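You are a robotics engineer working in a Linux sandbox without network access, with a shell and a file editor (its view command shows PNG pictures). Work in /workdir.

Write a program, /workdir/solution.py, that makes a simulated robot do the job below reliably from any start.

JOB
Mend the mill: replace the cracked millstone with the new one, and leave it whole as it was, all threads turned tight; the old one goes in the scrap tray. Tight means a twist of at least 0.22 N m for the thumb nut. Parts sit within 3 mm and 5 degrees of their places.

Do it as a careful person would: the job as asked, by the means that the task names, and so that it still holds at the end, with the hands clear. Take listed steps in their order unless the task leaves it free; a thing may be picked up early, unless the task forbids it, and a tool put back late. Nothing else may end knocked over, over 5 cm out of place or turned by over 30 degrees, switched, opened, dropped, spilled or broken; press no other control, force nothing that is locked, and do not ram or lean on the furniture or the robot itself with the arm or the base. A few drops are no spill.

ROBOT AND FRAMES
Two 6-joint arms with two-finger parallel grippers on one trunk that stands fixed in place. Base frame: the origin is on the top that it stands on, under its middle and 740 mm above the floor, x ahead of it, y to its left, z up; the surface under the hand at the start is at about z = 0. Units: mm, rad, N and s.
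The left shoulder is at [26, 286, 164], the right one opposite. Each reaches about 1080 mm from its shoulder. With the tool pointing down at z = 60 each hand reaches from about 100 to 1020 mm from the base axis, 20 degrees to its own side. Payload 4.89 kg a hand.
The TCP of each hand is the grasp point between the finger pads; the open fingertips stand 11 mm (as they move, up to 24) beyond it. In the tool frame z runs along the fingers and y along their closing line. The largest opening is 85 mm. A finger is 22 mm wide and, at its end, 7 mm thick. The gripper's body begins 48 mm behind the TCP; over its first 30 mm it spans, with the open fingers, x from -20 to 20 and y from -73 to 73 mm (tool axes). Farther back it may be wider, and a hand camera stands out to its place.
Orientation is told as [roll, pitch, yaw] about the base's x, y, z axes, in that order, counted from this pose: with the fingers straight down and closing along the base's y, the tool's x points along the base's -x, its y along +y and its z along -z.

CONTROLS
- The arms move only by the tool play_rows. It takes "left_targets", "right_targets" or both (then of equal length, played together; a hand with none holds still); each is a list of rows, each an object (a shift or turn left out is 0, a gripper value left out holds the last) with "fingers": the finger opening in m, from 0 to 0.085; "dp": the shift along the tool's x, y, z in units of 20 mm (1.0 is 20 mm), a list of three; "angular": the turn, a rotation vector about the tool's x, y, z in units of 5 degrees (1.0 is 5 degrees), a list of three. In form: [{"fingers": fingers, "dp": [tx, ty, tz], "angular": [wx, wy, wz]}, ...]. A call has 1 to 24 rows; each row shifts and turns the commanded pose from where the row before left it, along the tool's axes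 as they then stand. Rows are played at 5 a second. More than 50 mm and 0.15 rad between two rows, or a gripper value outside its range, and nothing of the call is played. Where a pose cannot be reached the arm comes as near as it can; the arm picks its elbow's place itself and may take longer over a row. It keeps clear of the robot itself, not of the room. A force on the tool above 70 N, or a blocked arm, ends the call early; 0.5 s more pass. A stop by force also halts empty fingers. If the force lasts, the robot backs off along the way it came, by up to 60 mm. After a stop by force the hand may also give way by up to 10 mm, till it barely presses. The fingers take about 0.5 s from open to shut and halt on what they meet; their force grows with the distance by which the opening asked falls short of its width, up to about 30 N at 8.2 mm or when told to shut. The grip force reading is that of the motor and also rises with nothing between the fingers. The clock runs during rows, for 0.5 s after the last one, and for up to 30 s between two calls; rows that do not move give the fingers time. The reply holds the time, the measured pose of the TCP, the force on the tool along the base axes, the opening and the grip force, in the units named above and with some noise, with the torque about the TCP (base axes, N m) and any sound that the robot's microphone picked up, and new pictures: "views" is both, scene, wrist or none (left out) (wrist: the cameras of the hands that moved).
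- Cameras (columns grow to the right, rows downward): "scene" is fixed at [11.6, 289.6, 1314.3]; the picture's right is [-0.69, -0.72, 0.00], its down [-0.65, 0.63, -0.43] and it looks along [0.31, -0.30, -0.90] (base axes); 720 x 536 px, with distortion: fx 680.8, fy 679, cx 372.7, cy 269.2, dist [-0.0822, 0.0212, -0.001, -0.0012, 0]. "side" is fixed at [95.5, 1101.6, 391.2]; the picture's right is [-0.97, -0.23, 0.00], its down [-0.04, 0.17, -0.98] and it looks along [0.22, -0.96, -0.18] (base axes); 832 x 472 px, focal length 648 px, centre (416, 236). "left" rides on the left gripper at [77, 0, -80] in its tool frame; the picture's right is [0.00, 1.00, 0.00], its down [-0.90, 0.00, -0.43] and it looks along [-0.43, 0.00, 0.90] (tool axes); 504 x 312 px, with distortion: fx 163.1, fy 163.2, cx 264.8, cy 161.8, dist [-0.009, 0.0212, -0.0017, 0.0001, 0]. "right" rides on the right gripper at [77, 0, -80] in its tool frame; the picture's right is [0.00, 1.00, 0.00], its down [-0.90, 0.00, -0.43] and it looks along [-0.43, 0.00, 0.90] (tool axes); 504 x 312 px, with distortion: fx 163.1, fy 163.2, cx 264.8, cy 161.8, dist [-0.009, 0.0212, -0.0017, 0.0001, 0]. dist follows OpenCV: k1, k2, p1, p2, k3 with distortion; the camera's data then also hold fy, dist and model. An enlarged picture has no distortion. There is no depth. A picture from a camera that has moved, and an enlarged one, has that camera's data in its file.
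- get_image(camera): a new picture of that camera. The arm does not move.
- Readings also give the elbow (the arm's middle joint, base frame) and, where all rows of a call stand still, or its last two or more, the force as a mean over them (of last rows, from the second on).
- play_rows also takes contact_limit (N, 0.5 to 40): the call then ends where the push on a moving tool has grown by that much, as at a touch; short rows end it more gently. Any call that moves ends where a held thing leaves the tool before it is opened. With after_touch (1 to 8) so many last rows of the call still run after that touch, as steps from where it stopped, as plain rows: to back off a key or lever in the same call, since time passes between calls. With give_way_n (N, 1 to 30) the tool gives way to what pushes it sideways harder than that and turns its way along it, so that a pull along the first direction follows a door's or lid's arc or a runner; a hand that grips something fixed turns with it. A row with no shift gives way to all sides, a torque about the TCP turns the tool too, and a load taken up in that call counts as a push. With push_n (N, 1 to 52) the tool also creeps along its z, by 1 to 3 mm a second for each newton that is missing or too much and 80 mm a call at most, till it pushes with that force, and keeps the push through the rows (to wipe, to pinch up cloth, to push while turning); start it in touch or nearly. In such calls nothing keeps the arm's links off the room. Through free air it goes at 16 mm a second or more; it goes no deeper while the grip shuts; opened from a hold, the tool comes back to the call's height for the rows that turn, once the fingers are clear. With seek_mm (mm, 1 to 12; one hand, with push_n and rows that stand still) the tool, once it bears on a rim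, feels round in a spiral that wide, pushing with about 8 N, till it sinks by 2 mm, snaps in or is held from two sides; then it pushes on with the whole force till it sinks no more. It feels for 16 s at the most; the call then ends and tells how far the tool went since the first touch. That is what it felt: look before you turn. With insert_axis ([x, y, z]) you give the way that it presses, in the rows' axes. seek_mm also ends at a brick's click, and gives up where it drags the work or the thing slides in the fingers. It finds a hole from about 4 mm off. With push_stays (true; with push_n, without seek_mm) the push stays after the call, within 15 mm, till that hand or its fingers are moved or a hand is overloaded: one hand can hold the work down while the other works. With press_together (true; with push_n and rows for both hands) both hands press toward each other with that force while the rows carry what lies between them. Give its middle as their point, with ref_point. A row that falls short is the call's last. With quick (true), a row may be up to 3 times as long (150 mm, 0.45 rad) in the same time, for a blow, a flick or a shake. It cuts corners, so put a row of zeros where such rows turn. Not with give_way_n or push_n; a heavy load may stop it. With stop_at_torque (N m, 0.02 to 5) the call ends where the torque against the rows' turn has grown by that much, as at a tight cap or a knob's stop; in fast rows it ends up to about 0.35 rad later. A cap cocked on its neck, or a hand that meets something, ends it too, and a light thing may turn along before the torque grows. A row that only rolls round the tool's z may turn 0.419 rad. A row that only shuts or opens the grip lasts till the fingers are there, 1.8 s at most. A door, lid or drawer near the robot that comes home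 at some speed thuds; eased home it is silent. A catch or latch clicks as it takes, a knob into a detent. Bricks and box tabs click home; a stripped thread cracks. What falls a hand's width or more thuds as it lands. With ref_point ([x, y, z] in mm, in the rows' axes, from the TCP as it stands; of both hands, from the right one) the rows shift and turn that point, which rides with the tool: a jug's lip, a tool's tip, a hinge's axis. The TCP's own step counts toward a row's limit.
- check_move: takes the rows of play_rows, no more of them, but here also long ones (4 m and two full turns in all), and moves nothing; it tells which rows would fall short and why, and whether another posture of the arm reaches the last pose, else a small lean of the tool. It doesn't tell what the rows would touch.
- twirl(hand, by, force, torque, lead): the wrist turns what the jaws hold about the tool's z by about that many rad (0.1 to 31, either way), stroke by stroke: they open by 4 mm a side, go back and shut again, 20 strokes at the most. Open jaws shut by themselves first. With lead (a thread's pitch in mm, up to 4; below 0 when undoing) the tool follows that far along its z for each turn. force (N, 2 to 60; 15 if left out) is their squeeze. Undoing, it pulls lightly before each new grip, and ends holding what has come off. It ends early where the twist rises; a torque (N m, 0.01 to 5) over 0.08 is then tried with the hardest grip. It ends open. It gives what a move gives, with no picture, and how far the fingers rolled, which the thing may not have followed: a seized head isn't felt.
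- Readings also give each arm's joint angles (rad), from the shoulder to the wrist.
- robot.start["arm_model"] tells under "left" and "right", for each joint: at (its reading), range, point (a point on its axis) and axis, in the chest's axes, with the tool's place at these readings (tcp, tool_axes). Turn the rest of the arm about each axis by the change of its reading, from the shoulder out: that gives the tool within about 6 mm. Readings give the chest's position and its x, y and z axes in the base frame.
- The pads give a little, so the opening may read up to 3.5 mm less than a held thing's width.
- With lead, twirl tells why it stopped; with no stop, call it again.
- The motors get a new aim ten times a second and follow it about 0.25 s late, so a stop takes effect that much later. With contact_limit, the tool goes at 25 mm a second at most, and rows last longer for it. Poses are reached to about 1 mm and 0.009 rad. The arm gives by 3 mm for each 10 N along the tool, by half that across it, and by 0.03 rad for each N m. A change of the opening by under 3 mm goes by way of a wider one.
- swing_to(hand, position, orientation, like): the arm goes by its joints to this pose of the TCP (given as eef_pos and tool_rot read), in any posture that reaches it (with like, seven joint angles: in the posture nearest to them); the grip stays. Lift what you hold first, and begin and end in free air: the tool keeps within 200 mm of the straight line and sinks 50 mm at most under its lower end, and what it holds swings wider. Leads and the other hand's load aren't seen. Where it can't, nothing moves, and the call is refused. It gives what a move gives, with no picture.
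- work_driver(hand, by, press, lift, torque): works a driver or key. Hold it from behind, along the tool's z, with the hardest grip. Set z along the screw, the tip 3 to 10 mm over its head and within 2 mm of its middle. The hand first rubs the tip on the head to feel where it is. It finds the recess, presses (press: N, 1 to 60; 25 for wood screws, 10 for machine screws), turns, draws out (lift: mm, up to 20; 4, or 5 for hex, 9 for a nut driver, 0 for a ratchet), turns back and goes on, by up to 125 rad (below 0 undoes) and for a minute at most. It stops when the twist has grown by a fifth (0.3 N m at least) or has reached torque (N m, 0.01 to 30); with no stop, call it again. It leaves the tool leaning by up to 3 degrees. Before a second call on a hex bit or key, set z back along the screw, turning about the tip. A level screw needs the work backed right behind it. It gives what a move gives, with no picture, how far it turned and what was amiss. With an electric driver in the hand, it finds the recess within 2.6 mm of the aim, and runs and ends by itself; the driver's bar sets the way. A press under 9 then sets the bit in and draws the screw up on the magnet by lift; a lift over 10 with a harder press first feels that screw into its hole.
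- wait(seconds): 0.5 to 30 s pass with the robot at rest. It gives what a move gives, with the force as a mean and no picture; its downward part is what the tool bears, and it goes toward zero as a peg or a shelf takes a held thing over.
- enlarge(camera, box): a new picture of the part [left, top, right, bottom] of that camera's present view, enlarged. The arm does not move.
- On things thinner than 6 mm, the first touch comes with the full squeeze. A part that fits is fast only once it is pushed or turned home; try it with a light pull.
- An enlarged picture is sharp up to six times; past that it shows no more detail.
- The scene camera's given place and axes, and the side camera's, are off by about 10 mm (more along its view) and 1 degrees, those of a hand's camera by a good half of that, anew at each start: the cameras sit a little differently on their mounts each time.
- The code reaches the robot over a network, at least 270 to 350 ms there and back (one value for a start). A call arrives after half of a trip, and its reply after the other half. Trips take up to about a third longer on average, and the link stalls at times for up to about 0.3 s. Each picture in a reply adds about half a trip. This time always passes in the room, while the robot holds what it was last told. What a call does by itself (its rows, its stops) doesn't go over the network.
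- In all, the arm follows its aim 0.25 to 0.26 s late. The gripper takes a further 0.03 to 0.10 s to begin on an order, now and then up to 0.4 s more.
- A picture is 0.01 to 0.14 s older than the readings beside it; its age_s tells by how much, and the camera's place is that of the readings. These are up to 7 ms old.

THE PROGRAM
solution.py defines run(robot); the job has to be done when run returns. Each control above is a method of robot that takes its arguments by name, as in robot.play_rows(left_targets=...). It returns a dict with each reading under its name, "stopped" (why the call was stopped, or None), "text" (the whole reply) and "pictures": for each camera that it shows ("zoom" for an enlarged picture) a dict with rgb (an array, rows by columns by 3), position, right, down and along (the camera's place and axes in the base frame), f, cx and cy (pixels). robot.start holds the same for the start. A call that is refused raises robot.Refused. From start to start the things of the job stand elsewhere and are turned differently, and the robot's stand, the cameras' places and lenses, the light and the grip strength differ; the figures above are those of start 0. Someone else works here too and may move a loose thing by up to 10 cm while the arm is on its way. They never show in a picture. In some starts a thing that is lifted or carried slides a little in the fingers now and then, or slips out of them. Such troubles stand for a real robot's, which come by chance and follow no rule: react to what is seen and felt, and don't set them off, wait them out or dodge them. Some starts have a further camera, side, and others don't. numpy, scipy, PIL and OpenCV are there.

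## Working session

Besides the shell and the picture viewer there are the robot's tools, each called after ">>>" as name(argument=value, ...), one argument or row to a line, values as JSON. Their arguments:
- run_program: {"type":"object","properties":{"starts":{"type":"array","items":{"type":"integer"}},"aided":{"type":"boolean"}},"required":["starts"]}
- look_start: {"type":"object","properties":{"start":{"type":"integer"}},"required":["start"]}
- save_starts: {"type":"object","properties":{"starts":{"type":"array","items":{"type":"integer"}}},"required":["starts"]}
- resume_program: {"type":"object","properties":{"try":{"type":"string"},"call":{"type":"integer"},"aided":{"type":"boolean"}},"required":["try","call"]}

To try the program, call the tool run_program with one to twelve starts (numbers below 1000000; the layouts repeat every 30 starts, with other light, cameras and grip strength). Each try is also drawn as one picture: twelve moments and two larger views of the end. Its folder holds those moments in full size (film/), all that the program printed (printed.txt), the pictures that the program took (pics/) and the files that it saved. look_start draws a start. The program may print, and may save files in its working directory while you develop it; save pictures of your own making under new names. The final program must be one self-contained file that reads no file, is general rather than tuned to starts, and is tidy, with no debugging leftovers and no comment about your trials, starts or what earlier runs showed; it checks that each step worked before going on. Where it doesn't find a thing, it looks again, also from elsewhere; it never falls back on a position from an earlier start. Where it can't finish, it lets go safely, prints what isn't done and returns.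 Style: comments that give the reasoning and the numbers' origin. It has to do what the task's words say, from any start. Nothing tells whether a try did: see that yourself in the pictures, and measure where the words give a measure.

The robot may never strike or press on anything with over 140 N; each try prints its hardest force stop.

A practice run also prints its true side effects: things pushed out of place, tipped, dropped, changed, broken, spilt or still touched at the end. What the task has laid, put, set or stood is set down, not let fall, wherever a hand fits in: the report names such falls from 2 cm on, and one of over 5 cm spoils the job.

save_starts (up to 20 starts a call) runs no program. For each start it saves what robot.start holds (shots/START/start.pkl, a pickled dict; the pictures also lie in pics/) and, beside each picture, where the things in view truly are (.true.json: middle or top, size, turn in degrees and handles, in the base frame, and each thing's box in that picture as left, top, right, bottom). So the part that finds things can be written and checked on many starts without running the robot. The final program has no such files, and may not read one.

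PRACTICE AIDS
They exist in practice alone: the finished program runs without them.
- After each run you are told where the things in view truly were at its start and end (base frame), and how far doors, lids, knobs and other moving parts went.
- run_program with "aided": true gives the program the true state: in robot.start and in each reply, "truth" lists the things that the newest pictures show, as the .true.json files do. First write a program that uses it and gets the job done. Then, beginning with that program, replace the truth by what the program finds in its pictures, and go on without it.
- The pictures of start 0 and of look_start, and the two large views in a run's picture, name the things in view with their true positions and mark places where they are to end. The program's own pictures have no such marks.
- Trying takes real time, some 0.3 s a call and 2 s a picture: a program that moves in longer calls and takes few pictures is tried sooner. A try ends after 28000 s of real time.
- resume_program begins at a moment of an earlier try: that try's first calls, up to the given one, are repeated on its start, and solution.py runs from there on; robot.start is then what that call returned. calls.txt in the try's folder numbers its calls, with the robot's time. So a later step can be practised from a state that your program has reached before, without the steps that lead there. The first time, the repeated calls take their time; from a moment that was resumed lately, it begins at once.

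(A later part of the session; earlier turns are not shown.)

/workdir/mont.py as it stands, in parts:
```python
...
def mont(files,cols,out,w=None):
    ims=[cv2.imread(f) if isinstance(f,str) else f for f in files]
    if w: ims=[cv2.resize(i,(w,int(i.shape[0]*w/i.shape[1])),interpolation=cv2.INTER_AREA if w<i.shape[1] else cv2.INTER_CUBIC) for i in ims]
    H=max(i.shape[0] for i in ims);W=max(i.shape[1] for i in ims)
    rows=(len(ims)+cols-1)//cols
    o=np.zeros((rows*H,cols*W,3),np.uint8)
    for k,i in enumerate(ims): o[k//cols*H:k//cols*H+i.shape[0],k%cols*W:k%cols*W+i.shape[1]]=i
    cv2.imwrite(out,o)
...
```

```bash
cd /workdir; d=$(ls -d runs/* | tail -1); sed 's/; the commanded pose now.*//; s/stopped in row .* changed by as much as was asked/TOUCH/; s/ t [0-9.]* p/ p/; s/  */ /g' $d/log.txt | grep -v '^out' | cut -c1-250; tail -3 $d/calls.txt
```

```text
start p [368.8 -10.5 151.8] e [0. 0. 0.] rot [ 0.11 0.17 -90.3 ] F [0. 0.1 0.3] T [0.03 0. 0.02] gap 0.0 stop
--- own 0 0 0
touch p [370.6 -10.6 134.9] e [0. 0. 0.] rot [ 0. 0.06 -89.78] F [0.5 0.4 2.2] T [-0.02 -0.03 0.04] gap 0.0 stop TOUCH
 press p [370.9 -10.1 134.9] e [0.3 0.5 3. ] rot [ -0.11 0.06 -89.67] F [-2.34 -3.28 8.61] T [-0.07 0.08 -0.01] gap 0.0 stop
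 yield p [370.9 -10.1 134.9] e [0.65 0.99 3. ] rot [ 0. 0.06 -89.67] F [-1.47 -1.24 8.42] T [-0.02 0. 0. ] gap 0.0 stop
 press p [370.9 -10.1 134.9] e [0.65 0.99 3. ] rot [ 0. 0.06 -89.67] F [-1.4 -1.5 8.2] T [-0.02 0.02 -0.02] gap 0.0 stop
 yield p [370.9 -10.1 134.9] e [0.86 1.22 3. ] rot [ 0. 0.06 -89.67] F [-1.19 -1.44 8.34] T [-0.04 0.03 -0.03] gap 0.0 stop
 press p [370.9 -10.1 134.9] e [0.86 1.22 3. ] rot [ 0. 0.06 -89.67] F [-0.86 -1.8 8.18] T [-0.06 0.04 -0.01] gap 0.0 stop
 yield p [370.9 -10.2 135. ] e [0.99 1.39 3.1 ] rot [ 0. 0.17 -89.67] F [-0.73 2.05 5.37] T [0.04 0.06 0.03] gap 0.0 stop
 press p [370.9 -10.2 135. ] e [0.99 1.39 3. ] rot [ 0. 0.29 -89.67] F [-0.64 1.74 5.21] T [0.06 0.02 0.04] gap 0.0 stop
 yield p [370.8 -10.2 134.9] e [0.99 1.13 2.9 ] rot [ 0.17 0.29 -89.73] F [1.95 2.19 7.13] T [ 0.02 -0.07 0.01] gap 0.0 stop
 press p [370.8 -10.2 134.9] e [0.99 1.13 3. ] rot [ 0.17 0.29 -89.73] F [2.03 2.18 6.93] T [ 0.05 -0.06 0. ] gap 0.0 stop
 yield p [370.8 -10.2 134.9] e [0.68 0.8 3. ] rot [ 0.17 0.29 -89.73] F [1.9 1.77 7.06] T [ 0.02 -0.03 -0.05] gap 0.0 stop
 truth mill crank ([190.0, -75.0, 29.0], -90.0, 0, [0.0, 58.0])
 truth new millstone ([374.0, 199.0, 25.0], 105.0, 0, [0.0, 50.0])
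--- own 1.3 0 0
touch p [370.7 -9.3 134.8] e [0. 0. 0.] rot [ -0.11 0. -89.67] F [ 0.1 -0.3 3.7] T [-0.05 0. -0.01] gap 0.0 stop TOUCH
 press p [370.8 -9.3 134.8] e [0.1 0. 3. ] rot [ -0.23 0. -89.67] F [-5.02 -2.49 13.48] T [-0.03 0.15 -0.03] gap 0.0 stop
 yield p [370.7 -9.3 134.8] e [0.75 0.37 3. ] rot [ -0.11 0. -89.67] F [-2.11 -2.62 12.87] T [-0.06 0.08 -0.04] gap 0.0 stop
 press p [370.7 -9.3 134.8] e [0.75 0.37 3. ] rot [ 0. 0. -89.67] F [-2.17 -2.4 12.91] T [-0.07 0.09 0.02] gap 0.0 stop
 yield p [370.6 -9.3 134.8] e [0.98 0.73 3. ] rot [ 0.06 0.11 -89.67] F [ 1.18 -1.8 12.25] T [-0.06 -0.03 0.01] gap 0.0 stop
 press p [370.6 -9.3 134.8] e [0.98 0.73 3. ] rot [ 0.17 0.11 -89.78] F [ 0.93 -2.16 11.97] T [-0.04 -0.02 -0.01] gap 0.0 stop
 yield p [370.6 -9.3 134.8] e [0.84 1.06 3. ] rot [ 0.06 0.11 -89.78] F [ 0.89 -2.19 11.7 ] T [-0.07 -0.01 0.04] gap 0.0 stop
 press p [370.6 -9.3 134.8] e [0.84 1.06 3. ] rot [ 0.17 0.11 -89.78] F [ 0.95 -2.04 12.24] T [-0.1 -0.01 0. ] gap 0.0 stop
 yield p [370.7 -9.4 134.8] e [0.8 1.26 3. ] rot [ 0. 0.17 -89.67] F [-1.37 1.07 12.05] T [ 0.02 0.07 -0.01] gap 0.0 stop
 press p [370.7 -9.4 134.8] e [0.8 1.26 3. ] rot [ 0. 0.17 -89.67] F [-1.65 0.94 11.98] T [-0.01 0.08 -0.01] gap 0.0 stop
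 yield p [370.7 -9.4 134.8] e [1.04 1.12 3. ] rot [ 0. 0.17 -89.67] F [-1.79 1.2 12.15] T [-0.04 0.06 0.01] gap 0.0 stop
 truth mill crank ([190.0, -75.0, 29.0], -90.0, 0, [0.0, 58.0])
 truth new millstone ([374.0, 199.0, 25.0], 105.0, 0, [0.0, 50.0])
--- own 0 -1.3 0
touch p [370.7 -9.3 134.9] e [0. 0. 0.] rot [ -0.11 0.23 -90.18] F [ 0. -0.7 3.8] T [-0.01 0.02 -0.01] gap 0.0 stop TOUCH
 press p [370.7 -9.2 134.8] e [0. 0.1 2.9] rot [ 0. -0.11 -90.18] F [-1.37 1.47 11.12] T [-0.02 0.01 -0.03] gap 0.0 stop
 yield p [370.7 -9.2 134.8] e [ 0.21 -0.12 2.9 ] rot [ 0. -0.11 -90.18] F [-1.64 1.69 11.33] T [0.01 0.06 0.03] gap 0.0 stop
 press p [370.7 -9.2 134.8] e [ 0.21 -0.12 3. ] rot [ 0. -0.11 -90.18] F [-1.34 1.69 11.03] T [0.07 0.07 0.01] gap 0.0 stop
 yield p [370.7 -9.2 134.8] e [ 0.41 -0.37 3. ] rot [ 0. -0.11 -90.18] F [-1.42 1.75 11.08] T [ 0.07 0.05 -0.05] gap 0.0 stop
 press p [370.7 -9.2 134.8] e [ 0.41 -0.37 3. ] rot [ 0. -0.11 -90.18] F [-1.24 1.77 10.88] T [0.03 0.04 0.02] gap 0.0 stop
 yield p [370.7 -9.1 134.8] e [ 0.59 -0.54 3. ] rot [ 0. -0.29 -90.3 ] F [-1.37 -1.47 11.48] T [-0.02 0.02 0.02] gap 0.0 stop
 press p [370.7 -9.1 134.8] e [ 0.59 -0.54 3. ] rot [ 0. -0.29 -90.3 ] F [-1.67 -1.42 11.77] T [-0.06 0.06 -0.01] gap 0.0 stop
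 yield p [370.7 -9.1 134.8] e [ 0.84 -0.33 3. ] rot [ 0. -0.29 -90.3 ] F [-1.6 -1.39 11.76] T [-0.06 0.04 0.05] gap 0.0 stop
 press p [370.7 -9.1 134.8] e [ 0.84 -0.33 3. ] rot [ 0. -0.29 -90.18] F [-1.46 -1.45 11.86] T [-0.05 0.08 -0.02] gap 0.0 stop
 yield p [370.7 -9.1 134.8] e [ 1.06 -0.11 3. ] rot [ 0. -0.29 -90.18] F [-1.55 -1.37 11.78] T [0.01 0.07 0. ] gap 0.0 stop
 truth mill crank ([190.0, -75.0, 29.0], -90.0, 0, [0.0, 58.0])
 truth new millstone ([374.0, 199.0, 25.0], 105.0, 0, [0.0, 50.0])
--- own 1 1 2
touch p [371.2 -9.1 134.9] e [0. 0. 0.] rot [ 0.11 -0.4 -88.29] F [-1.9 -0.9 4.9] T [-0.03 0.02 -0.01] gap 0.0 stop TOUCH
 press p [371.5 -9.2 134.7] e [ 0.3 -0.1 2.8] rot [ -0.17 0.11 -88.24] F [-5.05 -2.02 11.9 ] T [-0.03 0.13 -0.01] gap 0.0 stop
 yield p [371.4 -9.2 134.7] e [0.96 0.2 2.8 ] rot [ -0.11 0.11 -88.24] F [-1.63 -1.78 11.38] T [-0.05 0.05 0.04] gap 0.0 stop
 press p [371.4 -9.2 134.7] e [0.96 0.2 3. ] rot [ -0.11 0.11 -88.24] F [-2.1 -1.92 13.73] T [-0.09 0.08 -0.01] gap 0.0 stop
 yield p [371.4 -9.3 134.7] e [1.27 0.39 3. ] rot [ 0. 0.29 -88.18] F [-2.29 1.18 13.19] T [ 0. 0.11 -0.01] gap 0.0 stop
 press p [371.4 -9.3 134.7] e [1.27 0.39 3. ] rot [ 0. 0.29 -88.18] F [-2.33 1.13 13.14] T [0.01 0.08 0. ] gap 0.0 stop
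 yield p [371.3 -9.3 134.8] e [1.52 0.22 3.1 ] rot [ 0.06 0.29 -88.18] F [ 1.02 1.17 12.31] T [-0.01 0.01 -0.04] gap 0.0 stop
 press p [371.3 -9.3 134.8] e [1.52 0.22 3. ] rot [ 0.06 0.29 -88.18] F [ 0.5 1.56 12.38] T [ 0.01 0. -0.02] gap 0.0 stop
 yield p [371.3 -9.3 134.8] e [ 1.45 -0.01 3. ] rot [ 0.06 0.29 -88.18] F [1.63 1.68 9.99] T [ 0.03 -0.04 -0.01] gap 0.0 stop
 press p [371.3 -9.3 134.8] e [ 1.45 -0.01 3. ] rot [ 0.06 0.29 -88.18] F [1.39 2.04 9.97] T [ 0.01 -0.03 0.02] gap 0.0 stop
 yield p [371.3 -9.2 134.7] e [ 1.24 -0.22 2.9 ] rot [ 0.11 0.11 -88.29] F [ 1.28 -1.75 12.76] T [-0.06 0.02 -0.01] gap 0.0 stop
 truth mill crank ([190.0, -75.0, 29.0], -90.0, 0, [0.0, 58.0])
 truth new millstone ([374.0, 199.0, 25.0], 105.0, 0, [0.0, 50.0])
--- own -2.2 0 0
touch p [370.9 -10. 134.9] e [0. 0. 0.] rot [ 0.23 0.63 -89.61] F [2. 1.5 3.8] T [ 0. -0.03 0.01] gap 0.0 stop TOUCH
 press p [370.8 -9.7 134.8] e [-0.1 0.3 2.9] rot [ 0. -0.17 -90.13] F [ 1.18 2.11 11.15] T [ 0.05 -0.01 0. ] gap 0.0 stop
 yield p [370.8 -9.7 134.8] e [-0.28 -0.02 2.9 ] rot [ 0. -0.17 -90.13] F [ 1.4 2.18 11.17] T [ 0.07 0. -0.02] gap 0.0 stop
 press p [370.8 -9.7 134.8] e [-0.28 -0.02 3. ] rot [ 0. -0.4 -90.13] F [ 0.72 -1.85 14.29] T [-0.04 -0.02 0.05] gap 0.0 stop
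 yield p [370.8 -9.7 134.8] e [-0.38 0.26 3. ] rot [ 0. -0.17 -90.13] F [ 1.05 1.39 13.71] T [ 0.07 -0.03 0.01] gap 0.0 stop
 press p [370.8 -9.7 134.8] e [-0.38 0.26 3. ] rot [ 0. -0.17 -90.13] F [ 0.76 1.27 13.73] T [ 0.02 -0.01 0.01] gap 0.0 stop
 yield p [370.8 -9.7 134.8] e [-0.5 0.07 3. ] rot [ 0. -0.17 -90.13] F [ 0.99 1.14 13.67] T [ 0.02 0. -0.03] gap 0.0 stop
 press p [370.8 -9.7 134.8] e [-0.5 0.07 3. ] rot [ 0. -0.17 -90.13] F [ 0.75 1.36 13.51] T [ 0.05 -0.04 0.04] gap 0.0 stop
 yield p [370.8 -9.7 134.8] e [-0.61 -0.13 3. ] rot [ 0. -0.46 -90.07] F [ 0.67 -1.75 14.18] T [-0.02 -0.01 -0.01] gap 0.0 stop
 press p [370.8 -9.7 134.8] e [-0.61 -0.13 3. ] rot [ 0. -0.46 -90.07] F [ 0.66 -1.77 14.22] T [-0.04 -0.01 0.01] gap 0.0 stop
 yield p [370.8 -9.7 134.8] e [-0.71 0.13 3. ] rot [ 0. -0.17 -90.07] F [ 1.69 1.24 11.65] T [ 0.06 -0.05 0. ] gap 0.0 stop
 truth mill crank ([190.0, -75.0, 29.0], -90.0, 0, [0.0, 58.0])
 truth new millstone ([374.0, 199.0, 25.0], 105.0, 0, [0.0, 50.0])
--- own 0 3 0
touch p [370. -8.8 134.9] e [0. 0. 0.] rot [ 0. -0.92 -90.24] F [ 0.4 -3.3 6.8] T [-0.06 -0.02 0.01] gap 0.0 stop TOUCH
 press p [369.6 -8.1 135. ] e [-0.4 0.7 3.1] rot [ 0. 0. -90.3] F [ 1.27 -7.03 13.1 ] T [-0.16 -0.04 -0.05] gap 0.0 stop
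 yield p [369.6 -8.2 135. ] e [-0.59 1.65 3.1 ] rot [ 0. 0.11 -90.3 ] F [ 1.56 -5.57 13.14] T [-0.17 -0.09 -0.03] gap 0.0 stop
 press p [369.7 -8.2 135. ] e [-0.49 1.65 3. ] rot [ -0.11 0.11 -90.3 ] F [-1.44 -5.31 13.76] T [-0.17 0.03 -0.02] gap 0.0 stop
 yield p [369.6 -8.2 135. ] e [-0.37 2.45 3. ] rot [ 0. 0.34 -90.3 ] F [ 1.63 -1.93 12.75] T [-0.11 -0.08 -0.03] gap 0.0 stop
 press p [369.6 -8.2 135.1] e [-0.37 2.45 3.1 ] rot [ 0. 0.34 -90.18] F [ 1.63 -2.12 12.47] T [-0.07 -0.07 -0.02] gap 0.0 stop
 yield p [369.7 -8.2 135.1] e [-0.52 2.77 3.1 ] rot [ -0.11 0.34 -90.18] F [-0.67 -1.76 10.6 ] T [-0.07 -0.02 0.01] gap 0.0 stop
 press p [369.7 -8.2 135.1] e [-0.52 2.77 3. ] rot [ -0.11 0.34 -90.18] F [-0.84 -1.79 10.41] T [-0.06 -0.04 -0.05] gap 0.0 stop
 yield p [369.6 -8.3 135.1] e [-0.49 2.94 3. ] rot [ 0. 0.52 -90.18] F [2.21 1.42 9.09] T [ 0.02 -0.05 0.03] gap 0.0 stop
 press p [369.6 -8.3 135.1] e [-0.49 2.94 3. ] rot [ 0. 0.52 -90.18] F [2.15 1.91 9.38] T [ 0.05 -0.07 -0.02] gap 0.0 stop
 yield p [369.7 -8.3 135.1] e [-0.72 2.65 3. ] rot [ -0.11 0.52 -90.18] F [-0.75 1.69 9.64] T [ 0.01 0. -0.02] gap 0.0 stop
 truth mill crank ([190.0, -75.0, 29.0], -90.0, 0, [0.0, 58.0])
 truth new millstone ([374.0, 199.0, 25.0], 105.0, 0, [0.0, 50.0])
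--- builtin 0 0 0
touch p [369.2 -7.8 135.1] e [0. 0. 0.] rot [ -0.29 0.11 -90.3 ] F [-2.3 -2.5 7.1] T [-0.04 0.05 -0.01] gap 0.0 stop TOUCH
 push p [369.2 -7.8 135.1] e [0. 0. 0.] rot [ -0.11 0.23 -90.3 ] F [-1.15 -1.65 9.92] T [-0.09 0. -0.02] gap 0.0 stop
 seek p [369.6 -6.8 135.1] e [0. 0. 0.] rot [ -0.29 0.17 -90.3 ] F [-3.23 -1.34 8.16] T [-0.07 0.08 -0.01] gap 0.0 stop the right tool went since the first touch: [0.5, 0.8, 0.0]
 truth mill crank ([190.0, -75.0, 29.0], -90.0, 0, [0.0, 58.0])
 truth new millstone ([374.0, 199.0, 25.0], 105.0, 0, [0.0, 50.0])
--- builtin 1.3 0 0
touch p [369.7 -6.6 135.1] e [0. 0. 0.] rot [ -0.52 0.57 -89.78] F [-0.6 0.4 6.1] T [-0.05 0.01 0.01] gap 0.0 stop TOUCH
 push p [369.6 -6.6 135.1] e [0. 0. 0.] rot [ -0.29 0.52 -89.73] F [-1.47 -0.47 9.88] T [-0.08 -0.04 -0.05] gap 0.0 stop
 seek p [367.4 -8.4 134.9] e [0. 0. 0.] rot [ -0.23 0.63 -89.78] F [ 1.59 -0.6 8.01] T [-0.02 -0.08 -0.01] gap 0.0 stop the right tool went since the first touch: [-2.0, -1.7, 0.0]
 truth mill crank ([190.0, -75.0, 29.0], -90.0, 0, [0.0, 58.0])
 truth new millstone ([374.0, 199.0, 25.0], 105.0, 0, [0.0, 50.0])
--- builtin 0 -1.3 0
touch p [367.5 -8.4 134.9] e [0. 0. 0.] rot [ -0.29 0.63 -89.73] F [-0.9 -0.1 5.5] T [ 0.01 -0.03 -0.01] gap 0.0 stop TOUCH
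 push p [367.4 -8.4 134.9] e [0. 0. 0.] rot [ -0.17 0.52 -89.73] F [-1.8 -0.59 10.1 ] T [-0.05 -0.01 0. ] gap 0.0 stop
 seek p [365.6 -12.3 134.7] e [0. 0. 0.] rot [ 0. 0.69 -89.73] F [2.2 0.54 8.08] T [ 0.01 -0.04 -0.01] gap 0.0 stop the right tool went since the first touch: [-1.9, -4.1, -0.1]
 truth mill crank ([190.0, -75.0, 29.0], -90.0, 0, [0.0, 58.0])
 truth new millstone ([374.0, 199.0, 25.0], 105.0, 0, [0.0, 50.0])
--- builtin 1 1 2
touch p [368.4 -10.4 134.8] e [0. 0. 0.] rot [ -0.52 -0.57 -87.89] F [-0.9 -1. 7. ] T [ 0. -0.04 0. ] gap 0.0 stop TOUCH
 push p [368.3 -10.4 134.8] e [0. 0. 0.] rot [ -0.23 -0.52 -87.89] F [-0.31 -1.07 9.77] T [ 0.01 -0.04 0.01] gap 0.0 stop
 seek p [366.6 -13.5 134.9] e [0. 0. 0.] rot [ 0. -0.52 -88.01] F [ 2.27 -0.59 7.82] T [ 0.02 -0.11 -0.02] gap 0.0 stop the right tool went since the first touch: [-1.6, -3.3, 0.0]
 truth mill crank ([190.0, -75.0, 29.0], -90.0, 0, [0.0, 58.0])
 truth new millstone ([374.0, 199.0, 25.0], 105.0, 0, [0.0, 50.0])
--- builtin -2.2 0 0
touch p [366.8 -12.1 135. ] e [0. 0. 0.] rot [ 0. -0.23 -90.01] F [-1.4 -2.9 5.2] T [-0.05 0.02 0. ] gap 0.0 stop TOUCH
 push p [366.8 -12. 134.9] e [0. 0. 0.] rot [ -0.23 0. -90.01] F [ 0.9 -0.13 9.66] T [ 0.03 -0.02 -0.02] gap 0.0 stop
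 seek p [360.6 -11.4 129.2] e [0. 0. 0.] rot [ -0.23 0.11 -89.9 ] F [-0.21 -0.23 7.84] T [0.01 0.01 0. ] gap 0.0 stop the right tool went since the first touch: [-6.3, 0.2, -5.7] stopped in row 4 (right hand): it sank and bears again, or is held from
 truth mill crank ([190.0, -75.0, 29.0], -90.0, 0, [0.0, 58.0])
 truth new millstone ([374.0, 199.0, 25.0], 105.0, 0, [0.0, 50.0])
--- builtin 0 3 0
touch p [361.3 -10.8 129.5] e [0. 0. 0.] rot [ -1.49 -0.97 -89.9 ] F [-1.7 -1.1 1.2] T [0. 0.02 0.02] gap 0.0 stop TOUCH
 push p [361.2 -10.9 129.4] e [0. 0. 0.] rot [ -0.97 -0.63 -89.9 ] F [-1.44 0.33 9.86] T [ 0.02 -0.03 0.02] gap 0.0 stop
 seek p [351.7 -12.2 95.2] e [0. 0. 0.] rot [ 0.4 -0.8 -89.32] F [-1.65 0.38 6.18] T [-0.01 -0.01 -0.03] gap 0.0 stop the right tool went since the first touch: [-9.3, -1.2, -33.9] stopped in row 4 (right hand): it sank and bears again, or is held fr
 truth mill crank ([190.0, -75.0, 29.0], -90.0, 0, [0.0, 58.0])
 truth new millstone ([374.0, 199.0, 25.0], 105.0, 0, [0.0, 50.0])
 push p [353. -11.9 99.8] e [0. 0. 0.] rot [ -1.89 -0.17 -89.84] F [-1.38 -0.03 1.01] T [ 0.03 -0.03 -0.02] gap 0.0 stop
 truth mill crank ([190.0, -75.0, 29.0], -90.0, 0, [0.0, 58.0])
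 truth new millstone ([374.0, 199.0, 25.0], 105.0, 0, [0.0, 50.0])
 truth thumb nut ([201.0, 61.0, 8.0], -166.0, 0, [0.0, 16.0])
atnut p [200.5 61.4 26.8] e [-0.5 0.4 1.3] rot [-0.11 0.52 -0.4 ] F [-0.3 -0.4 0.6] T [ 0. 0. -0.01] gap 50.4 stop stops so far: 1, the hardest at 72 N
grip p [200.5 61.4 27.1] e [-0.5 0.4 1.6] rot [ 0. 0.52 -0.4 ] F [ 0.31 -0.2 0.06] T [0.04 0.01 0.01] gap 32.9 stop stops so far: 1, the hardest at 72 N
over p [371. -10.3 141.8] e [ 0.5 -0.3 -0.2] rot [ 0.11 -0.69 -165.81] F [-0.51 -0.06 -1.22] T [ 0. -0.02 -0.02] gap 32.9 stop stops so far: 1, the hardest at 72 N
 truth thumb nut ([370.0, -11.0, 123.0], 28.0, 1, [114.0, 131.0])
nut on p [371.5 -9.7 130.8] e [0. 0. 0.] rot [ 0.11 -0.52 -165.81] F [0. 0.1 0. ] T [ 0.02 -0.05 0.04] gap 32.9 stop stops so far: 1, the hardest at 72 N TOUCH
 truth thumb nut ([371.0, -10.0, 112.0], 29.0, 0, [104.0, 120.0])
press p [371.4 -9.8 130.8] e [-0.1 -0.1 1.2] rot [ -0.11 -0.11 -165.3 ] F [-0.22 0.05 2.8 ] T [-0.13 0.04 0. ] gap 32.9 stop stops so far: 1, the hardest at 72 N
turned p [370.8 -9.7 129.5] e [-0.7 0. 1. ] rot [ -0.17 0.29 -126.39] F [-1.6 2. 5.2] T [-0.01 0.02 0.07] gap 32.9 stop stops so far: 1, the hardest at 72 N
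 truth thumb nut ([371.0, -10.0, 110.0], 68.0, 0, [102.0, 118.0])
 truth mill crank ([190.0, -75.0, 29.0], -90.0, 0, [0.0, 58.0])
pull p [370.8 -9.6 129.5] e [-0.7 0.1 -2. ] rot [ -0.06 0.23 -126.57] F [ 1.02 3.89 -4.57] T [ 0.15 -0.03 0.06] gap 32.9 stop stops so far: 1, the hardest at 72 N
turned p [370.1 -10.5 128.2] e [-0.4 -0.5 -0.2] rot [ 0. -0.11 -126.68] F [-0.4 -0.1 3.2] T [0.01 0.01 0. ] gap 33.7 stop stops so far: 1, the hardest at 72 N
 truth thumb nut ([370.0, -10.0, 109.0], 106.0, 0, [101.0, 117.0])
 truth mill crank ([190.0, -75.0, 29.0], -90.0, 0, [0.0, 58.0])
pull p [370.1 -10.5 128.3] e [-0.4 -0.5 -1.9] rot [ 0. -0.11 -126.51] F [ 0.59 0.19 -0.71] T [ 0.01 -0.02 -0.04] gap 33.7 stop stops so far: 1, the hardest at 72 N
turned p [370.2 -10.3 126. ] e [-0.3 -0.3 -1.1] rot [ 0. -0.11 -126.8 ] F [3.4 0.8 0.1] T [0. 0.03 0. ] gap 33.8 stop stops so far: 1, the hardest at 72 N
 truth thumb nut ([370.0, -10.0, 108.0], 146.0, 0, [100.0, 116.0])
 truth mill crank ([190.0, -75.0, 29.0], -90.0, 0, [0.0, 58.0])
turned p [370. -10.7 123.7] e [-0.5 -0.7 -1.2] rot [ 0. -0.11 -126.68] F [ 0.1 -0.6 3.9] T [0.04 0.02 0.04] gap 32.8 stop stops so far: 1, the hardest at 72 N
 truth thumb nut ([370.0, -10.0, 107.0], -173.0, 0, [99.0, 115.0])
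 truth mill crank ([190.0, -75.0, 29.0], -90.0, 0, [0.0, 58.0])
turned p [370.1 -10.6 121.3] e [-0.4 -0.6 -1.3] rot [ 0. 0.11 -126.68] F [-0.6 -0.4 3.8] T [ 0.01 -0.04 0. ] gap 33.8 stop stops so far: 1, the hardest at 72 N
 truth thumb nut ([371.0, -10.0, 106.0], -135.0, 0, [98.0, 114.0])
 truth mill crank ([190.0, -75.0, 29.0], -90.0, 0, [0.0, 58.0])
end p [369.7 -10.3 119.8] e [-0.8 -0.3 -1.5] rot [ 0. 0. -165.47] F [0.05 1.21 0.81] T [0.04 0.01 0.02] gap 33.6 stop stops so far: 1, the hardest at 72 N
421 651.4 s play_rows
422 653.3 s play_rows
423 654.6 s wait
```

```bash
cd /workdir; ls; cat lib1.py; cat per0.py; cat mont.py; ls runs; nproc
```

```text
exp.py
lib0.py
lib1.py
mont.py
per0.py
pics
runs
shots
solution.py
start0
v
import numpy as np, pickle, cv2, math
from scipy.spatial.transform import Rotation as Rot
R0=np.diag([-1.,1,-1])
LOG=open('log.txt','w')
def log(*a):
    print(*a,file=LOG,flush=True)
def down(yaw): return Rot.from_euler('z',yaw).as_matrix()@R0
np.set_printoptions(precision=2,suppress=True,linewidth=200)
def wrap(a,per=2*np.pi): return (a+per/2)%per-per/2
class Arm:
    def __init__(s,robot,side):
        s.r=robot;s.side=side;s.last=robot.start;s.cp=s.p;s.cR=s.R;s.yaw=s.g('tool_rot')[2]
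    def g(s,k): return np.array(s.last[s.side+'_'+k])
    @property
    def p(s): return s.g('eef_pos')
    @property
    def R(s): return Rot.from_euler('xyz',s.g('tool_rot')).as_matrix()@R0
    @property
    def F(s): return s.g('mean force') if s.side+'_mean force' in s.last else s.g('ft_force')
    def st(s,tag=''):
        log(tag,'t',s.last['clock'],'p',s.p,'e',s.p-s.cp,'rot',np.degrees(s.g('tool_rot')),'F',s.F,'T',s.g('torque'),'gap',s.g('finger_gap'),'stop',*[l for l in s.last['text'].split('\n') if not l.startswith(('left','right','clock','chest'))])
    def play(s,rows,**k):
        s.last=s.r.play_rows(**{s.side+'_targets':rows},**k)
        if s.last['stopped'] or 'push_n' in k: s.cp=s.p;s.cR=s.R
        return s.last
    def go(s,p=None,yaw=None,step=40,astep=0.14,fingers=None,hold=0,R=None,**k):
        p=s.cp.copy() if p is None else np.array(p,float)
        yaw=s.yaw if yaw is None else yaw
        R=down(yaw) if R is None else R
        dy=yaw-s.yaw
        a=Rot.from_matrix((Rot.from_euler('z',-dy).as_matrix()@R)@s.cR.T).as_rotvec()
        n=max(1,int(np.ceil(np.linalg.norm(p-s.cp)/step)),int(np.ceil((abs(dy)+np.linalg.norm(a))/astep)))
        rows=[];Rc=s.cR
        for i in range(1,n+1):
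            Rn=Rot.from_euler('z',dy*i/n).as_matrix()@Rot.from_rotvec(a*i/n).as_matrix()@s.cR
            rows.append({'dp':list(Rc.T@(p-s.cp)/n/20),'angular':list(np.degrees(Rot.from_matrix(Rc.T@Rn).as_rotvec())/5)});Rc=Rn
        if fingers is not None: rows[0]['fingers']=fingers/1000
        rows+=[{}]*hold
        s.cp=p;s.cR=R;s.yaw=yaw
        for i in range(0,len(rows),24):
            s.play(rows[i:i+24],**k)
            if s.last['stopped']:
                s.yaw=yaw+wrap(s.g('tool_rot')[2]-yaw);break
        return s.last
    def roll(s,dyaw,dz=0,rate=0.41,**k):
        n=int(np.ceil(abs(dyaw)/rate));y0=s.yaw;q0=s.g('joint angles')[6]
        rows=[{'angular':[0,0,np.degrees(-dyaw/n)/5],'dp':[0,0,-dz/n/20]} for i in range(n)]
        s.cp=s.cp-s.cR[:,2]*dz;s.cR=s.cR@Rot.from_euler('z',-dyaw).as_matrix();s.yaw+=dyaw
        s.play(rows,**k)
        if s.last['stopped'] or 'push_n' in k:
            y=y0+q0-s.g('joint angles')[6];s.yaw=y+wrap(s.g('tool_rot')[2]-y)
    def z(s,z,**k): return s.go([s.cp[0],s.cp[1],z],**k)
    def grip(s,mm,n=1,**k): return s.play([{'fingers':mm/1000}]+[{}]*n,**k)
    def wait(s,t=0.5): s.last=s.r.wait(seconds=t); return s.last
    def zoom(s,P,rad,cam=None,tag=None):
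        cam=cam or s.side
        rep=s.r.get_image(camera=cam);S=rep['pictures'][cam]
        d=np.array(P)-S['position']; z=d@S['along']; u=S['cx']+S['f']*(d@S['right'])/z; v=S['cy']+S['f']*(d@S['down'])/z
        w=rad*S['f']/z;H,W=S['rgb'].shape[:2]
        try: Z=s.r.enlarge(camera=cam,box=[int(max(0,u-w*1.6)),int(max(0,v-w)),int(min(W,u+w*1.6)),int(min(H,v+w))])['pictures']['zoom']
        except s.r.Refused: Z=None
        if tag: pickle.dump(dict(full=S,zoom=Z,p=s.p,R=s.R,truth=rep.get('truth'),gap=s.g('finger_gap')),open(tag+'.pkl','wb'))
        return Z
def truth(rep):
    return {t['name']:t for t in rep.get('truth',[]) if 'centre' in t}
def tr(robot,*names,cam='right'):
    T=truth(robot.get_image(camera=cam))
    for n in names:
        t=T.get(n); log('   truth',n,t and (t['centre'],t['yaw'],t['tilt'],t['foot_top_z']))
    return T
def park(L,ang):
    L.z(430)
    for a in np.linspace(0.2,ang,4):
        L.go([60+420*np.cos(a),420+420*np.sin(a),430],a+.3)
import numpy as np,cv2,pickle,glob
from scipy.spatial.transform import Rotation as Rot
from scipy.optimize import least_squares
np.set_printoptions(precision=2,suppress=True,linewidth=200)
class View:
    def __init__(s,pic,mount=np.zeros(6)):
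        s.pic=pic;s.rgb=pic['rgb'].astype(np.float32)
        ax=np.array([pic['right'],pic['down'],pic['along']])
        s.pos=pic['position']+mount[:3]@ax
        s.axes=Rot.from_rotvec(mount[3:]).as_matrix()@ax
        s.f=np.array([pic['f'],pic.get('fy',pic['f'])]);s.c=np.array([pic['cx'],pic['cy']])
    def project(s,P):
        q=(P-s.pos)@s.axes.T
        return q[...,:2]/q[...,2:]*s.f+s.c
    def plane(s,uv,z):
        d=np.concatenate([(uv-s.c)/s.f,np.ones(uv.shape[:-1]+(1,))],-1)@s.axes
        return s.pos+d*((z-s.pos[2])/d[...,2:])
    def rect(s,c,z,half,res):
        g=np.arange(-half,half,res);X,Y=np.meshgrid(g,g)
        uv=s.project(np.stack([c[0]+X,c[1]-Y,0*X+z],-1)).astype(np.float32)
        return cv2.remap(s.pic['rgb'],uv[...,0],uv[...,1],cv2.INTER_CUBIC)
def tip(pic):
    im=cv2.GaussianBlur(pic['rgb'].astype(np.float32),(0,0),1);r,g,b=cv2.split(im)
    gold=((np.minimum(r,g)-b)/(r+g+b+20)>0.2).astype(np.uint8)
    cs,_=cv2.findContours(gold,cv2.RETR_EXTERNAL,cv2.CHAIN_APPROX_NONE);c=max(cs,key=cv2.contourArea)
    m=np.zeros_like(gold);cv2.fillPoly(m,[c],1);m=cv2.erode(m,np.ones((25,25)))
    w=im.min(2)*m;t=np.percentile(w[m>0],99)*.75
    k=cv2.morphologyEx((w>t).astype(np.uint8),cv2.MORPH_OPEN,np.ones((5,5)))
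    n,l,st,ce=cv2.connectedComponentsWithStats(k);i=1+st[1:,4].argmax()
    return ce[i],st[i,4]
def calib(d,z=111,verbose=True):
    P=[pickle.load(open(f,'rb'))['zoom'] for f in sorted(glob.glob(d+'/cal*.pkl'))]
    T=[tip(p) for p in P]
    def res(x): return np.concatenate([(View(p,x[:6]).project(np.array([x[6],x[7],z]))-t[0])/p['f']*np.linalg.norm(p['position']-[x[6],x[7],z]) for p,t in zip(P,T)]+[x[:3]/6*.1,x[3:6]/.01*.1])
    x0=np.r_[np.zeros(6),View(P[0]).plane(T[0][0],z)[:2]]
    r=least_squares(res,x0,x_scale=[1,1,1,.01,.01,.01,1,1])
    if verbose: print(d,r.x[:3],np.degrees(r.x[3:6]),r.x[6:],'res',r.fun[:-6])
    return r.x
if __name__=='__main__':
    for d in ['runs/008_start10']+sorted(glob.glob('runs/010*')): calib(d)
import sys,cv2,numpy as np
def mont(files,cols,out,w=None):
    ims=[cv2.imread(f) if isinstance(f,str) else f for f in files]
    if w: ims=[cv2.resize(i,(w,int(i.shape[0]*w/i.shape[1])),interpolation=cv2.INTER_AREA if w<i.shape[1] else cv2.INTER_CUBIC) for i in ims]
    H=max(i.shape[0] for i in ims);W=max(i.shape[1] for i in ims)
    rows=(len(ims)+cols-1)//cols
    o=np.zeros((rows*H,cols*W,3),np.uint8)
    for k,i in enumerate(ims): o[k//cols*H:k//cols*H+i.shape[0],k%cols*W:k%cols*W+i.shape[1]]=i
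    cv2.imwrite(out,o)
if __name__=='__main__':
    mont(sys.argv[4:],int(sys.argv[2]),sys.argv[1],int(sys.argv[3]) or None)
003_start10
004_start10
005_start10
006_start10
007_start10
008_start10
009_start10
010_start1
010_start11
010_start17
010_start20
010_start3
010_start7
011_start10
2
```

```bash
cd /workdir; cat exp.py; ls shots/0 shots/0/pics; python3 -c "
import pickle
d=pickle.load(open('shots/0/start.pkl','rb'))
print(d.keys())
for k,v in d['pictures'].items(): print(k,{a:(b if a!='rgb' else b.shape) for a,b in v.items()})
"; cat shots/0/pics/*scene.true.json | head -c 2500
```

```text
def run(robot):
    A=Arm(robot,'right');up=np.array([0,0,1.]);c=np.array([370.5,-10.,0]);h=-np.pi/2
    A.st('start')
    for mode in ('own','builtin'):
      for dx,dy,dw in ((0,0,0),(1.3,0,0),(0,-1.3,0),(1,1,2),(-2.2,0,0),(0,3,0)):
        log('---',mode,dx,dy,dw)
        A.go(c+[dx,dy+.5,124],h+np.radians(dw),step=4,hold=1)
        A.z(105,step=1.5,contact_limit=5);A.st('touch')
        if mode=='own':
            for i in range(5):
                if A.p[2]<109.5: break
                A.z(A.p[2]-3,step=3,hold=3);A.st('  press')
                F=A.F
                A.go(A.cp+np.r_[F[:2]*.15,0],hold=2);A.st('  yield')
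        elif A.p[2]>109.5:
            A.play([{}]*10,push_n=10,give_way_n=1.5);A.st('  push')
            if A.p[2]>109.5:
                A.play([{}]*4,push_n=10,seek_mm=4);A.st('  seek')
        tr(robot,'mill crank','new millstone')
        A.z(126,step=4);A.st('out')
    A.go(c+[0,.5,124],h,step=4,hold=1);A.z(105,step=1.5,contact_limit=5);A.play([{}]*10,push_n=10,give_way_n=1.5);A.st('  push')
    A.grip(56);A.z(170,hold=1);A.zoom(c+96*up,50,tag='crankon');tr(robot,'mill crank','new millstone')
    A.go([200,60,170],0,fingers=50);T=tr(robot,'thumb nut')['thumb nut'];h=T['centre']
    A.go([h[0],h[1],45]);A.z(25.5,step=4,contact_limit=5);A.st('atnut');A.grip(0);A.st('grip')
    A.z(165,step=15);A.go(c+165*up,3.4);A.z(142,step=6,hold=2);A.st('over');tr(robot,'thumb nut')
    A.z(120,step=1.2,contact_limit=4);A.st('nut on');tr(robot,'thumb nut')
    z=A.p[2]
    A.z(z-1.2,hold=3);A.st('press')
    for i in range(5):
        A.roll(-5.6,-1.1,stop_at_torque=0.15);A.st('turned');tr(robot,'thumb nut','mill crank')
        if A.last['stopped']: break
        z=A.p[2]
        if i<2: A.z(z+2,hold=3);A.st('pull');A.z(z)
        A.grip(46,0);A.roll(5.6);A.go(c+z*up);A.grip(0)
    A.wait();A.st('end')
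shots/0:
pics
start.pkl

shots/0/pics:
000_left.json
000_left.png
000_left.true.json
000_right.json
000_right.png
000_right.true.json
000_scene.json
000_scene.png
000_scene.true.json
000_side.json
000_side.png
000_side.true.json
dict_keys(['stopped', 'text', 'clock', 'left_eef_pos', 'left_tool_rot', 'left_ft_force', 'left_torque', 'left_finger_gap', 'left_grip_force', 'left_joint angles', 'left_elbow', 'right_eef_pos', 'right_tool_rot', 'right_ft_force', 'right_torque', 'right_finger_gap', 'right_grip_force', 'right_joint angles', 'right_elbow', 'chest position', 'chest axes', 'pictures', 'arm_model'])
scene {'position': array([  11.6,  289.6, 1314.3]), 'right': array([-0.6938, -0.7202,  0.    ]), 'down': array([-0.6498,  0.6259, -0.4313]), 'along': array([ 0.3106, -0.2992, -0.9022]), 'f': 680.8, 'cx': 372.7, 'cy': 269.2, 'fy': 679.0, 'dist': array([-0.0822,  0.0212, -0.001 , -0.0012,  0.    ]), 'model': 'radial', 'age_s': 0.086, 'rgb': (536, 720, 3)}
right {'position': array([ 515.4, -375.7,  409.3]), 'right': array([ 2.0e-04,  1.0e+00, -2.6e-03]), 'down': array([9.025e-01, 9.000e-04, 4.306e-01]), 'along': array([ 0.4306, -0.0024, -0.9025]), 'f': 163.1, 'cx': 264.8, 'cy': 161.8, 'fy': 163.2, 'dist': array([-0.009 ,  0.0212, -0.0017,  0.0001,  0.    ]), 'model': 'radial', 'age_s': 0.027, 'rgb': (312, 504, 3)}
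left {'position': array([460.3, 159. , 416.2]), 'right': array([ 5.e-04,  1.e+00, -4.e-04]), 'down': array([ 9.026e-01, -3.000e-04,  4.304e-01]), 'along': array([ 4.304e-01, -6.000e-04, -9.026e-01]), 'f': 163.1, 'cx': 264.8, 'cy': 161.8, 'fy': 163.2, 'dist': array([-0.009 ,  0.0212, -0.0017,  0.0001,  0.    ]), 'model': 'radial', 'age_s': 0.023, 'rgb': (312, 504, 3)}
side {'position': array([  95.5, 1101.6,  391.2]), 'right': array([-0.974 , -0.2265,  0.    ]), 'down': array([-0.0402,  0.173 , -0.9841]), 'along': array([ 0.2229, -0.9585, -0.1776]), 'f': 648.4, 'cx': 416.0, 'cy': 236.0, 'age_s': 0.058, 'rgb': (472, 832, 3)}
{"time_s": 0.0, "things": [{"name": "new millstone", "centre": [324.0, 174.0, 25.0], "size": [104.0, 104.0, 50.0], "yaw": -154.0, "tilt": 0, "foot_top_z": [0.0, 50.0], "box": [277, 381, 332, 437]}, {"name": "mill crank", "centre": [371.0, -46.0, 113.0], "size": [112.0, 40.0, 58.0], "yaw": -90.0, "tilt": 1, "foot_top_z": [83.0, 143.0], "box": [342, 275, 393, 331]}, {"name": "thumb nut", "centre": [371.0, -10.0, 104.0], "size": [34.0, 34.0, 16.0], "yaw": -90.0, "tilt": 0, "foot_top_z": [96.0, 112.0], "box": [347, 304, 366, 324]}, {"name": "cracked millstone", "centre": [371.0, -10.0, 71.0], "size": [104.0, 104.0, 50.0], "yaw": -90.0, "tilt": 0, "foot_top_z": [46.0, 96.0], "box": [330, 296, 384, 350]}, {"name": "scrap tray", "top": [350.0, -218.0, 4.0], "size": [150.0, 150.0], "yaw": -95.0}, {"name": "leaflet", "centre": [623.0, 52.0, 133.0], "size": [420.0, 193.0, 265.0], "yaw": -95.0, "tilt": 0, "foot_top_z": [0.0, 265.0], "box": [145, 128, 361, 365]}, {"name": "press spindle", "centre": [430.0, 315.0, 56.0], "size": [49.0, 42.0, 100.0], "yaw": -90.0, "tilt": 0, "foot_top_z": [6.0, 106.0], "box": [190, 395, 218, 423]}, {"name": "spindle holder", "centre":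 [430.0, 315.0, 18.0], "size": [70.0, 70.0, 36.0], "yaw": -90.0, "tilt": 0, "foot_top_z": [0.0, 36.0], "box": [188, 391, 240, 447]}, {"name": "wing nut", "centre": [335.0, 335.0, 12.0], "size": [42.0, 19.0, 24.0], "yaw": -50.0, "tilt": 0, "foot_top_z": [0.0, 24.0], "box": [232, 452, 244, 474]}, {"name": "pressing block", "centre": [430.0, 420.0, 18.0], "size": [62.0, 62.0, 36.0], "yaw": -90.0, "tilt": 0, "foot_top_z": [0.0, 36.0]}, {"name": "scrap tray", "centre": [350.0, -218.0, 13.0], "size": [160.0, 160.0, 25.0], "yaw": -95.0, "tilt": 0, "foot_top_z": [0.0, 25.0], "box": [385, 225, 488, 322]}]}
```

```bash
cd /workdir; python3 -c "
import pickle,glob,cv2,mont
ims=[]
for s in (1,3,7):
    for k in range(3):
        d=pickle.load(open(f'runs/010_start{s}/survey{k}.pkl','rb'))
        ims.append(d['pics']['right']['rgb'][...,::-1].copy())
mont.mont(ims,3,'v/a.png',504)
ims=[]
for n in 'cal0 heldnut tablenut sagcrank heldcrank0 heldcrank1 tablecrank oldstone heldold tray spindle0 new0'.split():
    d=pickle.load(open(f'runs/008_start10/{n}.pkl','rb'))
    ims.append(d['zoom']['rgb'][...,::-1].copy())
mont.mont(ims,4,'v/b.png',380)
"
```

```text
(no output)
```

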